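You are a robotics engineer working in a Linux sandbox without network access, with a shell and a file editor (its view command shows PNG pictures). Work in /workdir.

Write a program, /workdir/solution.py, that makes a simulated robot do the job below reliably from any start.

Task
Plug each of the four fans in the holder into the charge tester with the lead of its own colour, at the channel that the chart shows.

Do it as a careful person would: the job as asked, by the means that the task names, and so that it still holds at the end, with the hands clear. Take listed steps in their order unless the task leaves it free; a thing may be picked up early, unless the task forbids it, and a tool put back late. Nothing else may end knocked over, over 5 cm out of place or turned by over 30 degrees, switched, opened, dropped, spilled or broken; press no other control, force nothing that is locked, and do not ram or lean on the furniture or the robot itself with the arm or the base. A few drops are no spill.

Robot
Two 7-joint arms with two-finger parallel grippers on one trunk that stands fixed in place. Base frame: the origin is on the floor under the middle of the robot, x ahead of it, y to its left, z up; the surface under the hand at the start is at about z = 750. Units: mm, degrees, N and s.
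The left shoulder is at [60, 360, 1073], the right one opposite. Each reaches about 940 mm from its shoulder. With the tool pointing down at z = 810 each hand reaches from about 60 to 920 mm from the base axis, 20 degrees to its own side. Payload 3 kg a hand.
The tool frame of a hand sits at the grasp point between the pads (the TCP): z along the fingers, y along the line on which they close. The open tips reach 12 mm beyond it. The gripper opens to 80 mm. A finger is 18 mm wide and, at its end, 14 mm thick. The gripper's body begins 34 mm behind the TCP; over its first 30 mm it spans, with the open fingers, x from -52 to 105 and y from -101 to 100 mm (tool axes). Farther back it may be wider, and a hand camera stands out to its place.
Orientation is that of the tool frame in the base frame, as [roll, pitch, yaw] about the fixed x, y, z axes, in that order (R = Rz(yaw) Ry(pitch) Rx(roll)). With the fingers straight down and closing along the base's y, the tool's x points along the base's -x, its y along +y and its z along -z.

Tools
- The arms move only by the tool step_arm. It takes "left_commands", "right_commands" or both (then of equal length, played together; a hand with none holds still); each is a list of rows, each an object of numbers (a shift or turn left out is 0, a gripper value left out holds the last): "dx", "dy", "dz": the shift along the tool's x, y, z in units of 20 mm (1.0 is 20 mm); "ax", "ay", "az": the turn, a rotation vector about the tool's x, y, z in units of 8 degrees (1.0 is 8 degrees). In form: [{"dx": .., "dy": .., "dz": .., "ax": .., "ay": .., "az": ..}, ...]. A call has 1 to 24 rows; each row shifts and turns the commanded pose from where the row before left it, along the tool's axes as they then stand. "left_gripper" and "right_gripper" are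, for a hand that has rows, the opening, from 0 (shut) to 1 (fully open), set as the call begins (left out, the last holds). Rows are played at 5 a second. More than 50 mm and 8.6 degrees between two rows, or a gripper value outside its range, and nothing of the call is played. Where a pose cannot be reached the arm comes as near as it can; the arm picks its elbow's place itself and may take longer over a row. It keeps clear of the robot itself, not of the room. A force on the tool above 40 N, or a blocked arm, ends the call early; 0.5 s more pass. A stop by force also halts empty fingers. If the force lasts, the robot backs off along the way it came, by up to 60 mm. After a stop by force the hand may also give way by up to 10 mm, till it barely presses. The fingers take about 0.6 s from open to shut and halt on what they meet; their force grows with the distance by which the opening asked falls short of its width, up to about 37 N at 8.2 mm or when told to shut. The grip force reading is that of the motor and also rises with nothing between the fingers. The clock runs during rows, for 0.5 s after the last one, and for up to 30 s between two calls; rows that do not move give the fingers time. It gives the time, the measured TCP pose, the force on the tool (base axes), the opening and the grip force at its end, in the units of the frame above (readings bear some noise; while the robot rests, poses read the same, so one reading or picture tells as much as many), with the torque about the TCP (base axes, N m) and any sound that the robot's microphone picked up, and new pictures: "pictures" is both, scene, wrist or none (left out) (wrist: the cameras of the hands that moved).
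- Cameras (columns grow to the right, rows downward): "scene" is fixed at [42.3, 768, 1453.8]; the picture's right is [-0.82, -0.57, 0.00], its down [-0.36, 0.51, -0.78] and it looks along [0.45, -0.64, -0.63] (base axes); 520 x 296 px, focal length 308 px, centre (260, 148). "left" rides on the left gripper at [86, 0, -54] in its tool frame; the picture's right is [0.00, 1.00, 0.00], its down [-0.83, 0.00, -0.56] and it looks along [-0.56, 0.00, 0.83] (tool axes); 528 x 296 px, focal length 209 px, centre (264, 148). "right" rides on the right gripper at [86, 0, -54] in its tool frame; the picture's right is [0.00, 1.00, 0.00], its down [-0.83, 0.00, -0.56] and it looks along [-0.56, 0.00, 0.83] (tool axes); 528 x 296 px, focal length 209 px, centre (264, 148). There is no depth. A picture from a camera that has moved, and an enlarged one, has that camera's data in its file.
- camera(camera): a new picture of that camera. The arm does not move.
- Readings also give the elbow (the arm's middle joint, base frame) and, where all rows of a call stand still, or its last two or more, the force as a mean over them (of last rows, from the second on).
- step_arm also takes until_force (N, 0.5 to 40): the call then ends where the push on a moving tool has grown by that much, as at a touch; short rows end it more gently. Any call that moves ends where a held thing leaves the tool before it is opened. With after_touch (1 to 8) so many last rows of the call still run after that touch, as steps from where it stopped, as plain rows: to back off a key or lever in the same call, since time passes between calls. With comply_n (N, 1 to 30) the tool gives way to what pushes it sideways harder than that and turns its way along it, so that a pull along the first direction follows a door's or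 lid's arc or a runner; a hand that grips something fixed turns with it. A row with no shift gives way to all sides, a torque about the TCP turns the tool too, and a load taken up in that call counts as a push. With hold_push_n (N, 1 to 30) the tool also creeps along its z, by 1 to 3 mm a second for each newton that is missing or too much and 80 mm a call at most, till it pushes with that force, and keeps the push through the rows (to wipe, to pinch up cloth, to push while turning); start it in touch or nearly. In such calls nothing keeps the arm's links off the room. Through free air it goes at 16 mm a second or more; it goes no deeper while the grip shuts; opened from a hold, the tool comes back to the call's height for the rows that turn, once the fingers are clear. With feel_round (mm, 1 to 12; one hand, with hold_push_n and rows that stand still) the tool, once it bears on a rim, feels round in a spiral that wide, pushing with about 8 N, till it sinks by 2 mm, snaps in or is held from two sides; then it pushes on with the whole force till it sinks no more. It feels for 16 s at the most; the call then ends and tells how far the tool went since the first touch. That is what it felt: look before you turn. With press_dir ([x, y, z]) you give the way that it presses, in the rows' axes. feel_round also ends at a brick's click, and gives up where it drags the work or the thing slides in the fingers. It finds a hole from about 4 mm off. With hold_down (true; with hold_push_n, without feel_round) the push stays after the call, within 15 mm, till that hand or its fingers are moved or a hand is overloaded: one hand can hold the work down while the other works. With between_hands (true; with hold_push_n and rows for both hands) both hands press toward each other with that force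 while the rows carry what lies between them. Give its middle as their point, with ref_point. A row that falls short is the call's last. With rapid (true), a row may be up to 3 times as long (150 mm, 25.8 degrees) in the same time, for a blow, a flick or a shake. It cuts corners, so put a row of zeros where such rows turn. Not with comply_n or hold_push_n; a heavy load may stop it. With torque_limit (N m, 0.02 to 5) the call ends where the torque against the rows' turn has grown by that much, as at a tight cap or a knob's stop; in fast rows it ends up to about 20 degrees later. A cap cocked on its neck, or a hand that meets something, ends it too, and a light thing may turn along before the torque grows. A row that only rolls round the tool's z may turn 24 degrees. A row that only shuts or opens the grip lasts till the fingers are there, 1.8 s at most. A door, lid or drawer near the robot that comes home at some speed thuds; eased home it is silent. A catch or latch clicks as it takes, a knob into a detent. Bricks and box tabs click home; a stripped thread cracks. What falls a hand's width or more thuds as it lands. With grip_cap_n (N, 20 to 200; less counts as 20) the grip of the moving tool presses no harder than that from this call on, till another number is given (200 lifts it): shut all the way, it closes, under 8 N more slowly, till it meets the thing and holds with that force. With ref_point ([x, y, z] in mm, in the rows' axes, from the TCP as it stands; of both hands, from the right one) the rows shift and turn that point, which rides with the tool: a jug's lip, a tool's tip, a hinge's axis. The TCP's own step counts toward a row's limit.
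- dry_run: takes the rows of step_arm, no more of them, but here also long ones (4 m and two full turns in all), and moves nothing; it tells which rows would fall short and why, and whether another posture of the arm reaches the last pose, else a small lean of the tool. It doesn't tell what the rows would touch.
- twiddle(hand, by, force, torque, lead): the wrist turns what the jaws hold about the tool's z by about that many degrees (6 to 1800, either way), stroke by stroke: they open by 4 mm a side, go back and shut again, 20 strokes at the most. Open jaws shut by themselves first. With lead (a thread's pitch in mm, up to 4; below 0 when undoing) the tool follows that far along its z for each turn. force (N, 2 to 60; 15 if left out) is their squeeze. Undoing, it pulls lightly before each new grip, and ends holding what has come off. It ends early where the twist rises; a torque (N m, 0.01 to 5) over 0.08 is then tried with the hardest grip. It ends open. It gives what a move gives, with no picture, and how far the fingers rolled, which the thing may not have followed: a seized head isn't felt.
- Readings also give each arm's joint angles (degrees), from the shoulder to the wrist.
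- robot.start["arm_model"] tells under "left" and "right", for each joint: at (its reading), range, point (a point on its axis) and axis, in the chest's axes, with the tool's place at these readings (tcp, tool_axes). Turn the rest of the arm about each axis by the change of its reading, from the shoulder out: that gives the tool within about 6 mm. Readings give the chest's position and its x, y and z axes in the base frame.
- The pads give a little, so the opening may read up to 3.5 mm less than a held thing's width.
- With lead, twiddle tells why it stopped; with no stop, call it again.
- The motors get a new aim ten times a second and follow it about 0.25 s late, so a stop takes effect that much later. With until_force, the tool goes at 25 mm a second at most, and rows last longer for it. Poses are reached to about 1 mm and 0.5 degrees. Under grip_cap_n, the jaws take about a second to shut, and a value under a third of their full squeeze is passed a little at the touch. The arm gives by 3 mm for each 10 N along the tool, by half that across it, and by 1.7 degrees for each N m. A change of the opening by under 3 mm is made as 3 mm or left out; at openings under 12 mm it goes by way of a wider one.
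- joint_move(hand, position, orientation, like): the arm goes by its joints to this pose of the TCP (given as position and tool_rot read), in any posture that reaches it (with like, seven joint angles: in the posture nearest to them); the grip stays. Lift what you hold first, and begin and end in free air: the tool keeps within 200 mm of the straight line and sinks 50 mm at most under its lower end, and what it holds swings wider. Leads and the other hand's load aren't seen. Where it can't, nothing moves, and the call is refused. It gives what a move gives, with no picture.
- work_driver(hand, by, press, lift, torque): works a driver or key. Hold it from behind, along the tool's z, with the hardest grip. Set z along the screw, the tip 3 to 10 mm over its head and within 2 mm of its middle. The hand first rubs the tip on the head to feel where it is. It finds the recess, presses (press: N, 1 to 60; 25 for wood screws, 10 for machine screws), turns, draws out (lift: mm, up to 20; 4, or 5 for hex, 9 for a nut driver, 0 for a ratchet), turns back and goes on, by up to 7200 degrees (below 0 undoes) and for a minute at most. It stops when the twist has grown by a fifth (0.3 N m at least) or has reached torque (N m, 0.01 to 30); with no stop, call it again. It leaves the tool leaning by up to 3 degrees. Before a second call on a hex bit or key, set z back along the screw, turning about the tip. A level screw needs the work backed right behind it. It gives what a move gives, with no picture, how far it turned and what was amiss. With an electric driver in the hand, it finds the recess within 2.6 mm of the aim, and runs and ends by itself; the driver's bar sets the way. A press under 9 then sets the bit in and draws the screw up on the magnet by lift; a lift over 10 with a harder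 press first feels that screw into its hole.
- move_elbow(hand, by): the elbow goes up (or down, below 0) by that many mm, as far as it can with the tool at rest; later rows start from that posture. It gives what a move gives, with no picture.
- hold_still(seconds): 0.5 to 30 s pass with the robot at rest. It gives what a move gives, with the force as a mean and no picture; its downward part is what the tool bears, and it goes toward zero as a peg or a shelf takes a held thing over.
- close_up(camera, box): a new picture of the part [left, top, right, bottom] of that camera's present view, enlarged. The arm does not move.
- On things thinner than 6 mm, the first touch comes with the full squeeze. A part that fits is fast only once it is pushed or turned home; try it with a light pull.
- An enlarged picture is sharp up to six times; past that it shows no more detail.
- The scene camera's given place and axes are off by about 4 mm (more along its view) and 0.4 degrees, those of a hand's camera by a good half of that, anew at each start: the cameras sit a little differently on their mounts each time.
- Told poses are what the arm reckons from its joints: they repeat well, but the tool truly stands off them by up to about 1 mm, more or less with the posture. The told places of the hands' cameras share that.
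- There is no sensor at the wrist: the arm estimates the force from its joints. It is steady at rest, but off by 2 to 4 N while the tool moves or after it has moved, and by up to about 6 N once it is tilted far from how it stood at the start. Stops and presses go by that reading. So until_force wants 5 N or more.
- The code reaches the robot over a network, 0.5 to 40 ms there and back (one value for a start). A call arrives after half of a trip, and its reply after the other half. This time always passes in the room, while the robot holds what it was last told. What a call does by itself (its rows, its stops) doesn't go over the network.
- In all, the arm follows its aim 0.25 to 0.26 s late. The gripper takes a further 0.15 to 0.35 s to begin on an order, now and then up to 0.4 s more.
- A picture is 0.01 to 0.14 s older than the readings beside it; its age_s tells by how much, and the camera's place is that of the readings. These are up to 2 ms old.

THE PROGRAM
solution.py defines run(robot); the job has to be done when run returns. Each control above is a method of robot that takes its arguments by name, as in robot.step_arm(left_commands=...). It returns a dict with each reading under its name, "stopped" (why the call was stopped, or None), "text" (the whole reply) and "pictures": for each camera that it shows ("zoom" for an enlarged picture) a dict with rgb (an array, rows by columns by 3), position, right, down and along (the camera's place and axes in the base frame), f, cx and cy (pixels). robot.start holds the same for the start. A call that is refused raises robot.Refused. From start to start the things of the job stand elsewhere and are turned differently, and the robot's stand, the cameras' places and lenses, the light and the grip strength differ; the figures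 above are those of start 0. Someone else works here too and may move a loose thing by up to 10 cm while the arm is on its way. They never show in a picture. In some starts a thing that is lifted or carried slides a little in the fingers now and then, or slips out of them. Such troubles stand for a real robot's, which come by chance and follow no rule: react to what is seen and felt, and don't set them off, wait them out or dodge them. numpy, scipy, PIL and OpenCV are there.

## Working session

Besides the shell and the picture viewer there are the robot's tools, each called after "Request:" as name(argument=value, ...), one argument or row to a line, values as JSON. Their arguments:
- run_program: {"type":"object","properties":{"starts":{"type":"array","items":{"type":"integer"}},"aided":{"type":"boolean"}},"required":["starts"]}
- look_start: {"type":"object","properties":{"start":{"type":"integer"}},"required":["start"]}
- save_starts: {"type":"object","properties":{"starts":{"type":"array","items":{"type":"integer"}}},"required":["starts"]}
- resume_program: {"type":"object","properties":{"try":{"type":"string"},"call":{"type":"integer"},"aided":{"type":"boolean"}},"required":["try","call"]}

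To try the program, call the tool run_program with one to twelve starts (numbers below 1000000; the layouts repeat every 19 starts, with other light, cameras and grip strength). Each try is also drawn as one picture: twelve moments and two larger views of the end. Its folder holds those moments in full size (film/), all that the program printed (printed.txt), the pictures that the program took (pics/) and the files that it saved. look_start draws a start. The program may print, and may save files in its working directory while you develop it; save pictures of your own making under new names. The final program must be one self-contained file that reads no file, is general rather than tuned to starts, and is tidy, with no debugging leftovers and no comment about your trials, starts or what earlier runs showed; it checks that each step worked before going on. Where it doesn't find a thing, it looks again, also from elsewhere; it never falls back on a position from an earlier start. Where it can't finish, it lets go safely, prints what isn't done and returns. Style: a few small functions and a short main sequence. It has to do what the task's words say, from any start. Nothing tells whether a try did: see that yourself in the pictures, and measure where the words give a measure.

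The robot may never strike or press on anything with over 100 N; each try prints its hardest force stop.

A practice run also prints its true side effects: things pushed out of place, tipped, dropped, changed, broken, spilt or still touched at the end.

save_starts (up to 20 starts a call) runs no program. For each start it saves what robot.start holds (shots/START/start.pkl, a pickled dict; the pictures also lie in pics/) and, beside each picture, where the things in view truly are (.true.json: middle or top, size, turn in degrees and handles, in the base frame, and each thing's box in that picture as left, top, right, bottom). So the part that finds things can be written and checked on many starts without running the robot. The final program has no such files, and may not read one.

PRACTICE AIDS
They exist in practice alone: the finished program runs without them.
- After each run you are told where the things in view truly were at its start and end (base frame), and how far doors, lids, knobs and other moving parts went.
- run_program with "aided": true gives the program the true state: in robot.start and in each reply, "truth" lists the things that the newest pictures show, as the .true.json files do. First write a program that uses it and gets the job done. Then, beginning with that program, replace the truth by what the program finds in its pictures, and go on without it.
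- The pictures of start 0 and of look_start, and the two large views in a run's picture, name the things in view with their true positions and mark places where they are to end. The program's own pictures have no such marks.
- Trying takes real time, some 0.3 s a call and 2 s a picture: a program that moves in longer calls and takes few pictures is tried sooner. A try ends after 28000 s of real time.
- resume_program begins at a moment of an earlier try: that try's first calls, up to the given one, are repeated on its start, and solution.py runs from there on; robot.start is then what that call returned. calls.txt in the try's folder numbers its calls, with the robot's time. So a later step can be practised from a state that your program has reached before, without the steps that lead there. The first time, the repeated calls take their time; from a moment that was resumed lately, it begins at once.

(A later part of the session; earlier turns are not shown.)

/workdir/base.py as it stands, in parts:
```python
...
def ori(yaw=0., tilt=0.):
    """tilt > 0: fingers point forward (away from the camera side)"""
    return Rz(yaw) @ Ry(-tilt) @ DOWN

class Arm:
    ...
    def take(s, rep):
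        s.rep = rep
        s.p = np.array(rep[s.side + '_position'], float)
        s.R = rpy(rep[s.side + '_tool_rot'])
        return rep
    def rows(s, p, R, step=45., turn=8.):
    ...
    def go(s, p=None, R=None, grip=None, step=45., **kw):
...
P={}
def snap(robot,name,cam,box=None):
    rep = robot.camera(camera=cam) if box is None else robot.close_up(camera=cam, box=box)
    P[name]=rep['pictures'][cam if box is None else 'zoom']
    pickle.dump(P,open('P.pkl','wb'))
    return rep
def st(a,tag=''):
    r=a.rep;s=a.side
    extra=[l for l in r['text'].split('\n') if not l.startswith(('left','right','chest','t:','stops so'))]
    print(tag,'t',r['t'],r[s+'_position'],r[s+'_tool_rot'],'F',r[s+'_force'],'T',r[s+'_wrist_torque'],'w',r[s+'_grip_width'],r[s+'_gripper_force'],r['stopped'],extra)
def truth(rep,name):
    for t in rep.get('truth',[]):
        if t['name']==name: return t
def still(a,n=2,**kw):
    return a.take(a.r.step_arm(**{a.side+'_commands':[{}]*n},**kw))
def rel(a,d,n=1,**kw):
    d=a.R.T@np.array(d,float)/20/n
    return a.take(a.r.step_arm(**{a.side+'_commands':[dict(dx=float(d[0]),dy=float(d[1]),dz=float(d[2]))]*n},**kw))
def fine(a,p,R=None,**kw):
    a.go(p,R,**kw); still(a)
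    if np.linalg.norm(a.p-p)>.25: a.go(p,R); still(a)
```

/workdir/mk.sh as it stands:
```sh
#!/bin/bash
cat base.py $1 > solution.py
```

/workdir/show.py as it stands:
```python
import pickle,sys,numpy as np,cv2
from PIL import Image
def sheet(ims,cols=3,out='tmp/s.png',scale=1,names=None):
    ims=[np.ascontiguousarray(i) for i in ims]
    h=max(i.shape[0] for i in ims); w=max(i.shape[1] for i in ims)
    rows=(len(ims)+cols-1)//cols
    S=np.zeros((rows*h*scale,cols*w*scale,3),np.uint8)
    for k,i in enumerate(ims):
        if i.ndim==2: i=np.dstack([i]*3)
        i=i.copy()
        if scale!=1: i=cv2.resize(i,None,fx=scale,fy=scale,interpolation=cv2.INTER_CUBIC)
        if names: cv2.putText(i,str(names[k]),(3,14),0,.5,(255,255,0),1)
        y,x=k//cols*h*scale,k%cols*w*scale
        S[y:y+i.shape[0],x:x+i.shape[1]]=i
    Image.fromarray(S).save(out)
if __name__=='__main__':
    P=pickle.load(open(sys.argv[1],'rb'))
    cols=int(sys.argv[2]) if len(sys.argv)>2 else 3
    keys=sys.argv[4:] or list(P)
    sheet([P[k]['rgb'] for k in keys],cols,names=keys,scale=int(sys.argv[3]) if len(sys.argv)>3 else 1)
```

```bash
cd /workdir; d=$(ls -d runs/* | tail -1); cat $d/printed.txt | cut -c1-400; python3 show.py $d/P.pkl 2
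```

```text
--- 0 0 t 20.4 [482.0, -77.1, 806.6] [-179.9, 7.8, -179.9] F [-1.8, 0.4, -0.3] T [-0.08, -0.25, 0.13] w 15.2 37.1 None []
 t 21.3 [484.0, -77.1, 806.6] [-179.9, 7.8, -179.9] F [-1.8, 0.3, -0.3] T [-0.08, -0.19, 0.03] w 15.2 36.6 None []
 t 22.2 [485.8, -77.1, 807.3] [-179.9, 7.9, -179.9] F [-3.8, 0.1, 0.2] T [-0.03, -0.29, 0.01] w 15.2 36.7 None []
 t 23.2 [487.4, -77.1, 807.3] [-179.8, 7.8, -179.9] F [-6.1, -1.0, -0.4] T [-0.03, -0.21, 0.0] w 15.2 36.8 None []
 t 24.1 [487.9, -76.9, 807.4] [-179.8, 7.7, -179.9] F [-9.2, -1.4, 1.2] T [-0.06, -0.22, 0.0] w 15.2 36.6 None []
 t 25.0 [489.0, -77.0, 807.4] [-179.8, 7.6, -179.8] F [-11.6, -0.8, 1.6] T [0.0, -0.32, 0.03] w 14.8 37.3 None []
 t 25.9 [489.9, -77.0, 807.3] [-179.8, 7.5, -179.8] F [-15.6, -1.1, 2.4] T [0.02, -0.32, 0.04] w 14.8 37.0 None []
 t 26.8 [493.3, -76.7, 807.3] [-179.8, 7.6, -179.9] F [-10.2, -1.1, 2.2] T [-0.06, -0.19, -0.04] w 14.8 37.0 None ['heard: snap']
 t 27.8 [494.6, -76.8, 807.5] [-179.8, 7.5, -179.8] F [-12.0, -1.6, 2.4] T [-0.01, -0.13, -0.05] w 14.8 37.2 None []
 t 28.7 [494.7, -76.7, 807.5] [-179.7, 7.3, -179.8] F [-19.1, -3.2, 4.0] T [-0.05, -0.1, -0.07] w 14.8 37.0 None []
 t 29.6 [494.8, -76.8, 807.6] [-179.7, 7.2, -179.8] F [-22.8, -3.3, 5.1] T [-0.05, -0.06, -0.07] w 14.8 37.3 None []
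 t 30.5 [494.9, -76.7, 807.6] [-179.6, 7.0, -179.8] F [-28.9, -4.9, 7.2] T [-0.04, -0.05, -0.11] w 14.8 36.9 None []
 t 31.4 [495.0, -76.8, 807.6] [-179.6, 6.9, -179.7] F [-32.4, -4.8, 8.0] T [-0.06, -0.01, -0.12] w 14.8 36.9 None []
{'name': 'wide black plug', 'centre': [501.0, -77.0, 797.0], 'size': [16.0, 9.0, 37.0], 'yaw': -90.0, 'tilt': 90, 'foot_top_z': [792.0, 801.0]}
back t 32.4 [495.0, -76.8, 807.6] [-179.6, 6.9, -179.7] F [-30.1, -3.3, 6.8] T [-0.05, -0.01, -0.1] w 14.8 36.6 None []
back t 33.3 [494.9, -76.8, 807.6] [-179.7, 7.2, -179.8] F [-22.9, -3.3, 5.1] T [-0.05, -0.07, -0.1] w 14.8 37.3 None []
back t 34.2 [494.9, -76.8, 807.5] [-179.7, 7.3, -179.8] F [-19.1, -3.2, 4.1] T [-0.05, -0.07, -0.08] w 14.8 37.3 None []
back t 35.1 [494.8, -76.8, 807.5] [-179.8, 7.5, -179.8] F [-12.5, -1.3, 2.3] T [-0.05, -0.12, -0.05] w 14.8 36.9 None []
back t 36.0 [494.7, -76.8, 807.4] [-179.9, 7.7, -179.8] F [-6.3, 0.1, 0.8] T [-0.02, -0.16, -0.01] w 14.8 37.4 None []
back t 37.0 [494.7, -76.8, 807.4] [-179.9, 7.8, -179.9] F [-2.2, -0.1, 0.0] T [-0.03, -0.19, -0.02] w 14.8 37.1 None []
back t 37.9 [494.5, -76.9, 807.3] [180.0, 8.0, -179.9] F [4.1, 1.6, -2.0] T [-0.01, -0.23, 0.01] w 14.8 36.5 None []
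back t 38.8 [493.2, -77.3, 807.3] [180.0, 8.1, 180.0] F [5.8, 0.8, -2.1] T [0.0, -0.26, -0.03] w 14.8 36.9 None []
back t 39.7 [491.0, -77.0, 807.1] [180.0, 8.1, 180.0] F [7.0, -0.2, -1.8] T [0.16, -0.1, 0.04] w 14.8 36.7 None []
back t 40.6 [485.7, -76.8, 807.5] [-179.9, 7.9, -179.9] F [-0.1, 0.2, 0.1] T [0.11, 0.11, 0.02] w 14.8 37.1 None ['heard: pop']
back t 41.6 [484.2, -76.9, 807.3] [-179.9, 7.9, -179.9] F [0.7, -0.4, -0.7] T [0.21, 0.01, 0.09] w 14.8 36.9 None []
back t 42.5 [482.1, -76.9, 806.9] [-179.9, 7.8, -179.9] F [-0.5, 0.1, -0.8] T [0.12, -0.15, 0.06] w 14.8 37.3 None []
back t 43.4 [479.9, -76.9, 806.6] [-179.9, 7.8, -179.9] F [-0.2, -0.1, 0.4] T [0.05, -0.03, 0.01] w 14.8 37.1 None []
back t 44.3 [477.7, -76.9, 806.9] [-179.9, 7.9, -179.9] F [-0.5, 0.0, -0.4] T [0.04, -0.06, 0.03] w 14.8 36.6 None []
--- 1.5 1 t 46.0 [484.2, -75.4, 807.9] [-179.9, 7.8, -179.9] F [-1.1, 0.3, -1.0] T [-0.2, -0.27, -0.01] w 14.8 37.0 None []
feel t 50.5 [494.9, -77.0, 808.1] [-179.6, 5.3, -179.8] F [-3.4, 1.1, 0.3] T [-0.15, -0.21, -0.02] w 14.8 36.8 stopped in row 3 (right hand): it sank and bears again, or is held from two sides; the commanded pose is now the measured one ['the right tool went since the first touch: [9.4, -1.6, 0.6]', 'heard: snap', 'stopped in row 3 (right hand): it sank and bears again, or is held from two sides; 
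{'name': 'wide black plug', 'centre': [501.0, -77.0, 797.0], 'size': [16.0, 9.0, 37.0], 'yaw': -90.0, 'tilt': 89, 'foot_top_z': [792.0, 802.0]}
back t 51.5 [494.7, -77.0, 808.0] [-179.7, 5.7, -179.8] F [4.1, 2.7, -2.4] T [-0.14, -0.27, 0.03] w 14.8 37.0 None []
back t 52.4 [492.2, -77.3, 808.4] [-179.6, 5.8, -179.9] F [8.0, 1.8, -2.3] T [-0.25, -0.05, 0.06] w 14.8 36.9 None []
back t 53.3 [486.4, -76.7, 808.3] [-179.6, 5.5, -179.8] F [-0.8, 2.9, 0.8] T [-0.17, -0.05, 0.09] w 14.8 36.7 None ['heard: pop']
back t 54.2 [483.4, -77.5, 808.1] [-179.6, 5.5, -179.8] F [0.7, 0.8, 0.8] T [-0.01, -0.01, 0.02] w 14.8 36.5 None []
back t 55.1 [480.4, -76.8, 807.1] [-179.6, 5.5, -179.8] F [-0.4, 0.5, -0.6] T [0.02, -0.06, 0.03] w 14.8 37.0 None []
back t 56.0 [477.4, -77.2, 807.0] [-179.6, 5.5, -179.8] F [-0.1, 1.1, -0.3] T [0.04, -0.08, 0.01] w 14.8 37.0 None []
back t 57.0 [473.9, -77.2, 808.0] [-179.6, 5.5, -179.8] F [0.5, 0.3, -0.4] T [0.16, 0.02, 0.03] w 14.8 37.1 None []
--- -1 -2 t 60.2 [483.7, -77.6, 805.0] [179.8, 8.2, -179.9] F [-1.3, -0.9, -0.4] T [0.05, -0.33, 0.0] w 14.8 36.9 None []
feel t 63.8 [494.8, -77.2, 807.2] [-179.9, 5.9, -179.9] F [-3.0, 0.2, -1.2] T [-0.01, -0.25, 0.03] w 14.8 36.8 stopped in row 3 (right hand): it sank and bears again, or is held from two sides; the commanded pose is now the measured one ['the right tool went since the first touch: [8.7, 0.2, 1.6]', 'heard: snap', 'stopped in row 3 (right hand): it sank and bears again, or is held from two sides; t
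{'name': 'wide black plug', 'centre': [501.0, -77.0, 796.0], 'size': [16.0, 9.0, 37.0], 'yaw': -90.0, 'tilt': 91, 'foot_top_z': [791.0, 801.0]}
back t 64.7 [494.7, -77.2, 807.2] [-180.0, 6.1, -179.9] F [3.7, 1.7, -3.6] T [0.0, -0.26, 0.05] w 14.8 37.0 None []
back t 65.6 [492.6, -77.2, 807.0] [-180.0, 6.2, 179.9] F [7.1, 0.8, -4.5] T [0.0, -0.23, 0.03] w 14.8 37.4 None []
back t 66.5 [486.1, -77.1, 807.0] [-179.9, 5.9, -179.9] F [-0.8, 0.3, -2.4] T [0.04, -0.08, 0.05] w 14.8 36.9 None ['heard: pop']
back t 67.5 [483.7, -77.3, 807.2] [-179.9, 5.9, -179.9] F [-0.4, 0.3, -2.0] T [0.07, -0.14, 0.05] w 14.8 37.0 None []
back t 68.4 [480.2, -77.2, 807.0] [-179.9, 5.9, -179.9] F [0.0, -0.6, -1.0] T [0.22, 0.0, 0.08] w 14.8 37.4 None []
back t 69.3 [477.3, -77.1, 807.1] [-179.8, 5.9, -179.9] F [0.1, -0.6, -1.7] T [0.19, -0.1, 0.06] w 14.8 36.5 None []
back t 70.2 [474.2, -77.3, 807.4] [-179.9, 5.9, -179.9] F [0.3, 1.0, -2.3] T [0.03, 0.01, -0.02] w 14.8 36.3 None []
```

View /workdir/tmp/s.png

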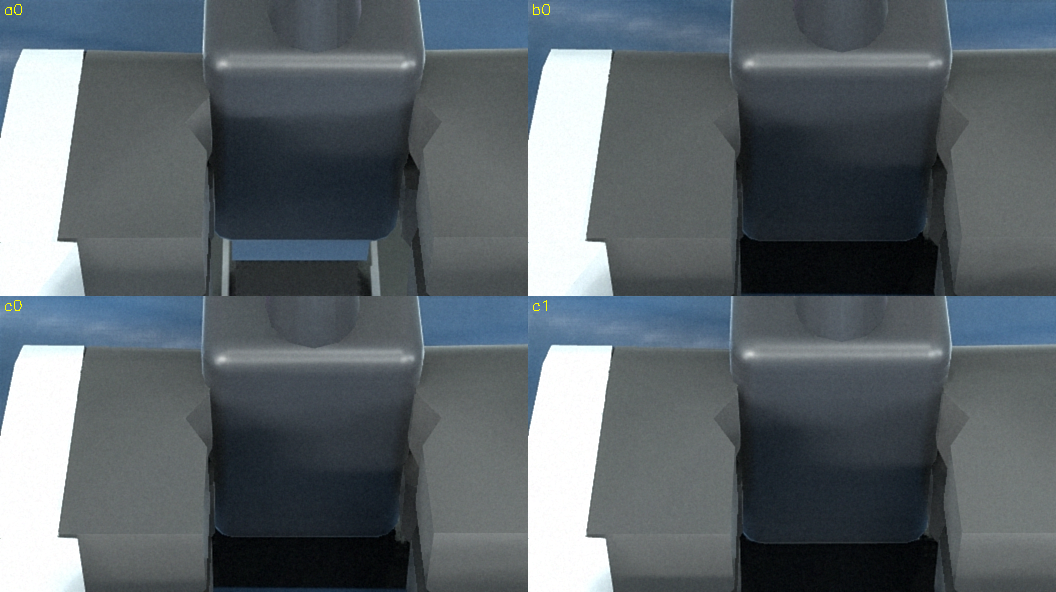

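```bash
cd /workdir; cat > e5.py <<'E'
def run(robot):
    L, R = Arm(robot,'left'), Arm(robot,'right')
    name='small purple plug'
    def pose():
        t=truth(snap(robot,f'p{len(P)}','left'),name); print(t)
        h=t['yaw']+90; u=np.array([np.cos(np.radians(h)),np.sin(np.radians(h)),0])
        return np.array(t['centre'])-u*3,h,u
    c,h,u=pose()
    O=ori(10,0)
    L.go([c[0],c[1],900],O,grip=0); st(L)
    fine(L,np.array([c[0],c[1],776]),O); st(L)
    pose()
    rel(L,[0,0,-10],12,until_force=5); st(L,'touch')
    still(L); st(L)
    rel(L,[0,0,-1.5],2); st(L)
    z=L.p[2]
    pose()
    L.go([c[0]-35,c[1],z],ori(-35,0),step=3); st(L,'slid')
    pose()
    rel(L,[0,0,25],5); st(L)
    pose()
    still(L,10)
    c,h,u=pose()
    O=ori(h,8)
    c=c-u*2
    L.go([c[0],c[1],830],O,grip=.3); st(L)
    fine(L,np.array([c[0],c[1],770]),O); st(L)
    pose()
    rel(L,[0,0,-10],12,until_force=5); st(L,'touch')
    still(L); st(L)
    rel(L,[0,0,1]); st(L)
    still(L,5,left_gripper=0); st(L,'grip')
    snap(robot,'grip','left',[198,190,330,264])
    rel(L,[0,0,50],3); st(L)
    snap(robot,'up','left',[198,190,330,264])
    L.go([450,238,805],ori(0,8)); st(L)
    pose()
    snap(robot,'frontz','left',[198,190,330,264])
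    snap(robot,'scene','scene')
E
./mk.sh e5.py; cat > last.sh <<'E'
#!/bin/bash
d=$(ls -d runs/* | tail -1); echo $d; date; cat $d/printed.txt | cut -c1-${W:-330}; python3 show.py $d/P.pkl ${1:-3}
E
chmod +x last.sh
```

```text
(no output)
```

Request:
run_program(
  starts=[0],
  aided=true,
)

```text
start 0: the program ran to its end; ended at 34 s after 34 calls; force stops 0; side effects: none; picture: runs/009_start0/film.png
truly, at the start (base frame, mm): white lead middle [447.0, 53.0, 753.0]; small white plug middle [405.0, 312.0, 754.0], turned 8.0 degrees; wide white plug middle [495.0, -208.0, 754.0], turned -170.0 degrees; pink lead middle [401.0, 237.0, 753.0]; small pink plug middle [394.0, 496.0, 754.0], turned -2.0 degrees; wide pink plug middle [391.0, -25.0, 755.0], turned 171.0 degrees; purple lead middle [449.0, 110.0, 752.0]; small purple plug middle [459.0, 374.0, 754.0], turned -2.0 degrees; wide purple plug middle [438.0, -157.0, 754.0], turned 178.0 degrees; black lead middle [381.0, 115.0, 752.0]; small black plug middle [372.0, 376.0, 754.0], turned 3.0 degrees; wide black plug middle [384.0, -150.0, 754.0], turned -178.0 degrees; white test fan middle [598.0, 390.0, 804.0], turned -180.0 degrees; pink test fan middle [598.0, 314.0, 804.0], turned -180.0 degrees; purple test fan middle [598.0, 238.0, 804.0], turned -180.0 degrees; black test fan middle [598.0, 162.0, 804.0], turned -180.0 degrees
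truly, at the end (base frame, mm): white lead middle [447.0, 53.0, 753.0]; small white plug middle [405.0, 312.0, 754.0], turned 8.0 degrees; wide white plug middle [495.0, -208.0, 754.0], turned -170.0 degrees; pink lead middle [401.0, 237.0, 753.0]; small pink plug middle [394.0, 496.0, 754.0], turned -2.0 degrees; purple lead middle [444.0, 110.0, 752.0]; small purple plug middle [442.0, 374.0, 754.0], turned -6.0 degrees; black lead middle [381.0, 115.0, 752.0]; small black plug middle [372.0, 376.0, 754.0], turned 3.0 degrees; wide black plug middle [384.0, -150.0, 754.0], turned -178.0 degrees; purple test fan middle [598.0, 238.0, 804.0], turned -180.0 degrees; pink test fan middle [598.0, 314.0, 804.0], turned -180.0 degrees; black test fan middle [598.0, 162.0, 804.0], turned -180.0 degrees; white test fan middle [598.0, 390.0, 804.0], turned 180.0 degrees; wiring chart middle [812.0, 127.0, 883.0], turned -90.0 degrees; red tape gun middle [459.0, 624.0, 779.0], turned 10.0 degrees
] F [-3.2, -1.8, 1.0] T [0.4, -0.39, 0.0] w 0.0 25.4 None []
 t 10.4 [459.7, 371.0, 769.6] [-179.9, 0.0, -169.9] F [-4.0, -1.7, 3.6] T [0.41, -0.38, 0.0] w 0.0 25.8 None []
{'name': 'small purple plug', 'centre': [460.0, 374.0, 754.0], 'size': [12.0, 8.0, 30.0], 'yaw': -2.0, 'tilt': 90, 'foot_top_z': [750.0, 757.0]}
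slid t 13.4 [423.5, 370.9, 769.7] [179.5, 0.1, 144.7] F [-1.2, -0.3, 5.6] T [0.07, -0.35, -0.05] w 0.0 24.9 None []
{'name': 'small purple plug', 'centre': [442.0, 373.0, 755.0], 'size': [12.0, 8.0, 30.0], 'yaw': -11.0, 'tilt': 90, 'foot_top_z': [750.0, 759.0]}
 t 14.9 [423.4, 370.8, 793.7] [179.6, 0.0, 144.8] F [0.0, 0.4, -1.3] T [0.09, -0.18, -0.08] w 0.0 25.5 None []
{'name': 'small purple plug', 'centre': [442.0, 374.0, 754.0], 'size': [12.0, 8.0, 30.0], 'yaw': -6.0, 'tilt': 90, 'foot_top_z': [750.0, 757.0]}
{'name': 'small purple plug', 'centre': [442.0, 374.0, 754.0], 'size': [12.0, 8.0, 30.0], 'yaw': -6.0, 'tilt': 90, 'foot_top_z': [750.0, 757.0]}
 t 21.3 [441.5, 368.5, 830.3] [179.7, 7.9, -96.1] F [-2.3, -1.1, -1.5] T [0.29, -0.3, -0.03] w 24.2 0.0 None []
 t 25.0 [442.7, 368.2, 773.2] [-178.6, 7.9, -95.6] F [-4.7, -0.4, 17.4] T [0.19, -1.65, 0.15] w 24.2 0.1 None []
{'name': 'small purple plug', 'centre': [442.0, 374.0, 754.0], 'size': [12.0, 8.0, 30.0], 'yaw': -6.0, 'tilt': 90, 'foot_top_z': [750.0, 757.0]}
touch t 26.5 [442.8, 368.9, 772.3] [-177.9, 8.2, -95.8] F [-1.2, -0.1, -0.4] T [0.18, -0.38, 0.02] w 24.2 0.1 stopped in row 4 (left hand): the force on the tool changed by as much as was asked; the commanded pose now lies on the row's line, as far along as the tool got ["stopped in row 4 (left hand): the force on the tool changed by as much as was asked; the commanded pose now lies on the row's line, as far along as the tool got"]
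 t 27.4 [443.1, 368.8, 772.4] [-178.2, 8.1, -95.9] F [-0.4, -0.2, 0.8] T [0.22, -0.27, -0.08] w 24.2 0.1 None []
 t 28.2 [443.1, 368.9, 773.6] [-178.2, 8.1, -95.8] F [-0.8, -0.6, 0.3] T [0.23, -0.23, -0.12] w 24.2 0.1 None []
grip t 30.1 [443.1, 368.9, 773.6] [-178.2, 8.1, -95.8] F [-0.8, -0.6, 0.2] T [0.25, -0.23, -0.12] w 0.0 28.8 None []
 t 31.2 [442.8, 368.3, 822.9] [-178.2, 8.1, -95.9] F [-0.1, -0.2, -2.7] T [0.2, -0.11, -0.12] w 0.0 28.7 None []
 t 34.0 [450.8, 238.6, 805.1] [179.8, 8.0, -179.9] F [-1.0, 0.7, 0.1] T [-0.06, -0.07, 0.02] w 0.0 28.6 None []
{'name': 'small purple plug', 'centre': [442.0, 374.0, 754.0], 'size': [12.0, 8.0, 30.0], 'yaw': -6.0, 'tilt': 90, 'foot_top_z': [750.0, 757.0]}
```

```bash
cd /workdir; ./last.sh
```

```text
runs/009_start0
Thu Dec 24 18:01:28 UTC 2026
{'name': 'small purple plug', 'centre': [459.0, 374.0, 754.0], 'size': [12.0, 8.0, 30.0], 'yaw': -2.0, 'tilt': 90, 'foot_top_z': [750.0, 757.0]}
 t 2.0 [459.2, 371.1, 900.5] [-179.9, 0.0, -169.9] F [-1.4, -1.3, 0.3] T [0.14, -0.08, 0.01] w 0.0 24.9 None []
 t 5.8 [459.2, 370.4, 776.5] [-179.9, 0.0, -169.9] F [-1.8, -0.6, 0.7] T [0.13, -0.42, -0.03] w 0.0 25.2 None []
{'name': 'small purple plug', 'centre': [459.0, 374.0, 754.0], 'size': [12.0, 8.0, 30.0], 'yaw': -2.0, 'tilt': 90, 'foot_top_z': [750.0, 757.0]}
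touch t 8.6 [459.6, 370.9, 769.7] [-179.9, 0.0, -169.9] F [-3.2, -1.8, 0.9] T [0.4, -0.39, -0.01] w 0.0 25.6 stopped in row 11 (left hand): the force on the tool changed by as much as was asked; the commanded pose now lies on the row's line, as far along as the tool got ["stopped in row 11 (left hand): the force on the tool chan
 t 9.5 [459.7, 371.0, 769.7] [-179.9, 0.0, -169.9] F [-3.2, -1.8, 1.0] T [0.4, -0.39, 0.0] w 0.0 25.4 None []
 t 10.4 [459.7, 371.0, 769.6] [-179.9, 0.0, -169.9] F [-4.0, -1.7, 3.6] T [0.41, -0.38, 0.0] w 0.0 25.8 None []
{'name': 'small purple plug', 'centre': [460.0, 374.0, 754.0], 'size': [12.0, 8.0, 30.0], 'yaw': -2.0, 'tilt': 90, 'foot_top_z': [750.0, 757.0]}
slid t 13.4 [423.5, 370.9, 769.7] [179.5, 0.1, 144.7] F [-1.2, -0.3, 5.6] T [0.07, -0.35, -0.05] w 0.0 24.9 None []
{'name': 'small purple plug', 'centre': [442.0, 373.0, 755.0], 'size': [12.0, 8.0, 30.0], 'yaw': -11.0, 'tilt': 90, 'foot_top_z': [750.0, 759.0]}
 t 14.9 [423.4, 370.8, 793.7] [179.6, 0.0, 144.8] F [0.0, 0.4, -1.3] T [0.09, -0.18, -0.08] w 0.0 25.5 None []
{'name': 'small purple plug', 'centre': [442.0, 374.0, 754.0], 'size': [12.0, 8.0, 30.0], 'yaw': -6.0, 'tilt': 90, 'foot_top_z': [750.0, 757.0]}
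{'name': 'small purple plug', 'centre': [442.0, 374.0, 754.0], 'size': [12.0, 8.0, 30.0], 'yaw': -6.0, 'tilt': 90, 'foot_top_z': [750.0, 757.0]}
 t 21.3 [441.5, 368.5, 830.3] [179.7, 7.9, -96.1] F [-2.3, -1.1, -1.5] T [0.29, -0.3, -0.03] w 24.2 0.0 None []
 t 25.0 [442.7, 368.2, 773.2] [-178.6, 7.9, -95.6] F [-4.7, -0.4, 17.4] T [0.19, -1.65, 0.15] w 24.2 0.1 None []
{'name': 'small purple plug', 'centre': [442.0, 374.0, 754.0], 'size': [12.0, 8.0, 30.0], 'yaw': -6.0, 'tilt': 90, 'foot_top_z': [750.0, 757.0]}
touch t 26.5 [442.8, 368.9, 772.3] [-177.9, 8.2, -95.8] F [-1.2, -0.1, -0.4] T [0.18, -0.38, 0.02] w 24.2 0.1 stopped in row 4 (left hand): the force on the tool changed by as much as was asked; the commanded pose now lies on the row's line, as far along as the tool got ["stopped in row 4 (left hand): the force on the tool chang
 t 27.4 [443.1, 368.8, 772.4] [-178.2, 8.1, -95.9] F [-0.4, -0.2, 0.8] T [0.22, -0.27, -0.08] w 24.2 0.1 None []
 t 28.2 [443.1, 368.9, 773.6] [-178.2, 8.1, -95.8] F [-0.8, -0.6, 0.3] T [0.23, -0.23, -0.12] w 24.2 0.1 None []
grip t 30.1 [443.1, 368.9, 773.6] [-178.2, 8.1, -95.8] F [-0.8, -0.6, 0.2] T [0.25, -0.23, -0.12] w 0.0 28.8 None []
 t 31.2 [442.8, 368.3, 822.9] [-178.2, 8.1, -95.9] F [-0.1, -0.2, -2.7] T [0.2, -0.11, -0.12] w 0.0 28.7 None []
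 t 34.0 [450.8, 238.6, 805.1] [179.8, 8.0, -179.9] F [-1.0, 0.7, 0.1] T [-0.06, -0.07, 0.02] w 0.0 28.6 None []
{'name': 'small purple plug', 'centre': [442.0, 374.0, 754.0], 'size': [12.0, 8.0, 30.0], 'yaw': -6.0, 'tilt': 90, 'foot_top_z': [750.0, 757.0]}
```

View /workdir/tmp/s.png

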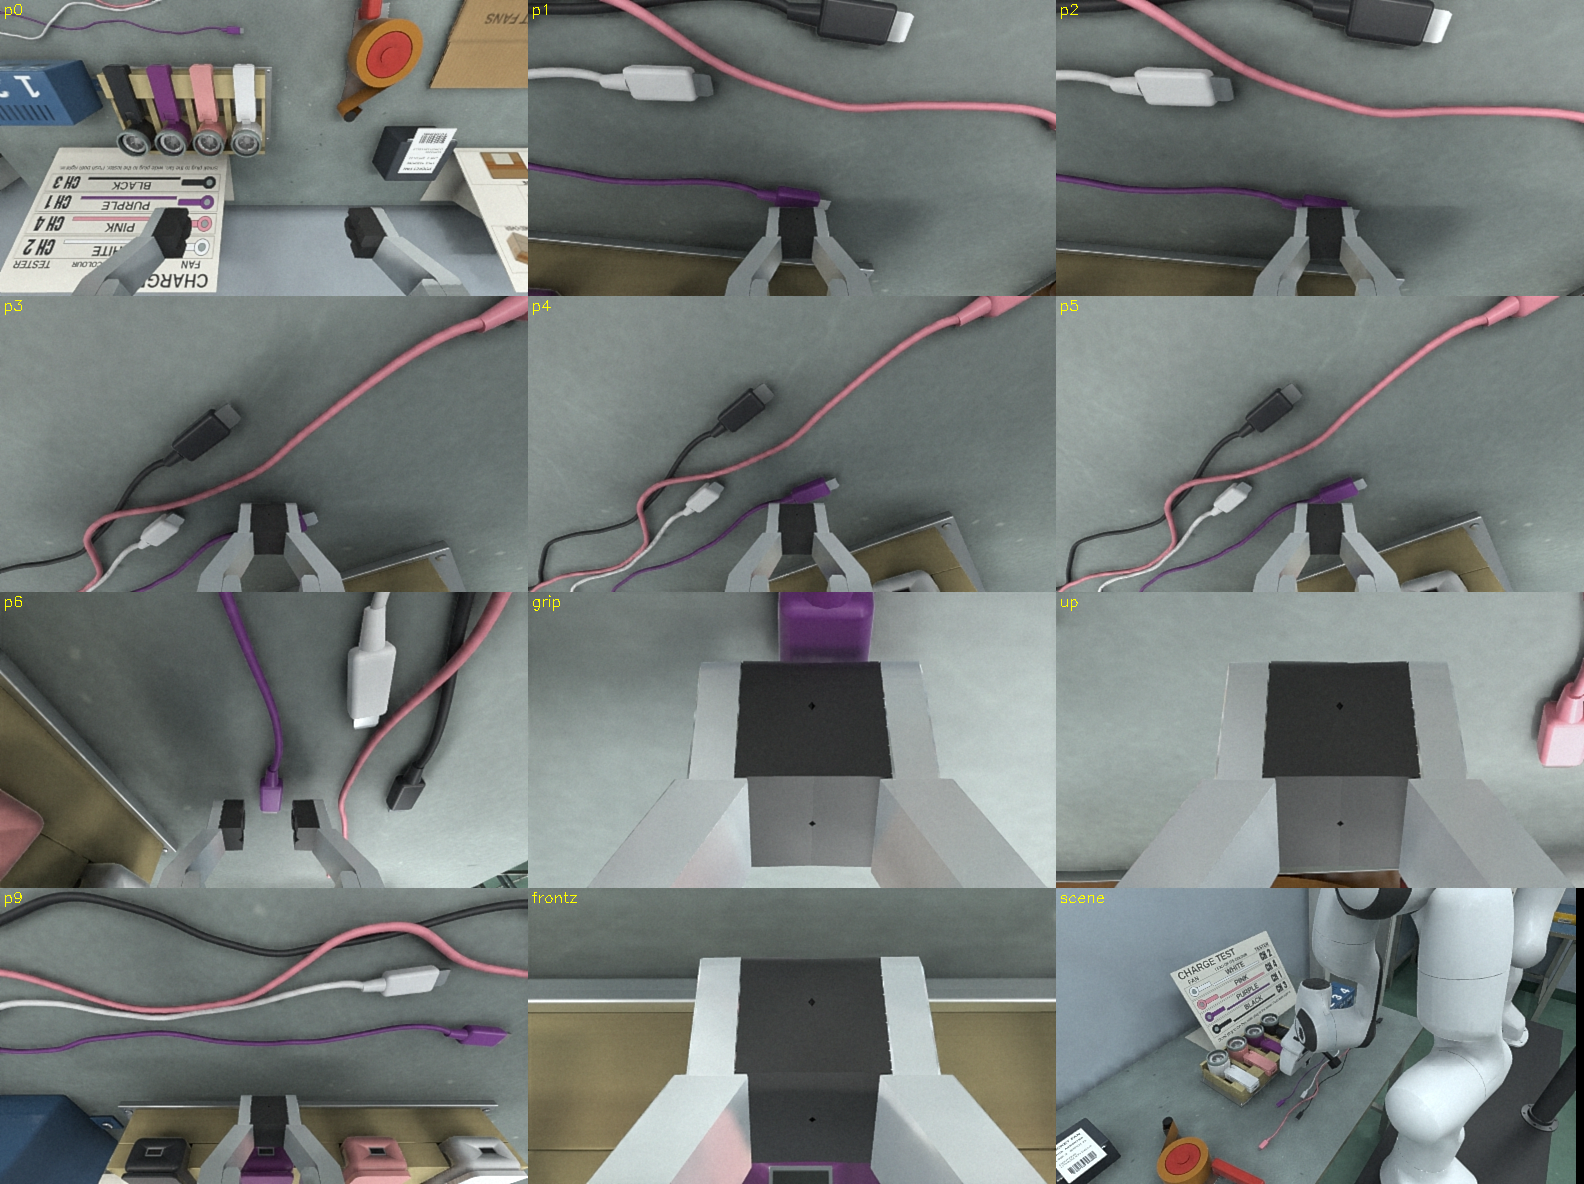

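```bash
cd /workdir; cat >> base.py <<'E'
def both(L,R,pl,Rl,pr,Rr,**kw):
    a=L.rows(np.array(pl,float),Rl);b=R.rows(np.array(pr,float),Rr)
    n=max(len(a),len(b))+2
    a+=[{}]*(n-len(a));b+=[{}]*(n-len(b))
    rep=L.r.step_arm(left_commands=a,right_commands=b,**kw)
    L.take(rep);R.take(rep);return rep
E
cat > e6.py <<'E'
def run(robot):
    L, R = Arm(robot,'left'), Arm(robot,'right')
    T={}
    def sn(name,cam,box=None):
        rep=snap(robot,name,cam,box)
        T.update({t['name']:t for t in rep['truth']})
    both(L,R,[450,290,1080],ori(0,0),[450,-100,1080],ori(0,0),left_gripper=1,right_gripper=1); st(L); st(R)
    sn('L1','left');sn('R1','right')
    f=np.array(T['white test fan']['centre']); X0=f[0]-88; yw=f[1]
    both(L,R,[X0-70,yw-60,1000],ori(0,-22),[X0-70,yw-490,1000],ori(0,-22),left_gripper=0,right_gripper=0); st(L); st(R)
    still(L,3)
    sn('L2','left');sn('R2','right')
    sn('L2z','left',[132,20,396,168]);sn('R2z','right',[132,20,396,168])
    sn('Lc','left',[198,196,330,270]);sn('Rc','right',[198,196,330,270])
    both(L,R,[X0-60,yw-114,900],ori(0,15),[X0-60,yw-440,900],ori(0,15),left_gripper=1,right_gripper=1); st(L); st(R)
    still(L,3)
    sn('L3','left');sn('R3','right')
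    pickle.dump(T,open('T.pkl','wb'))
E
./mk.sh e6.py
```

```text
(no output)
```

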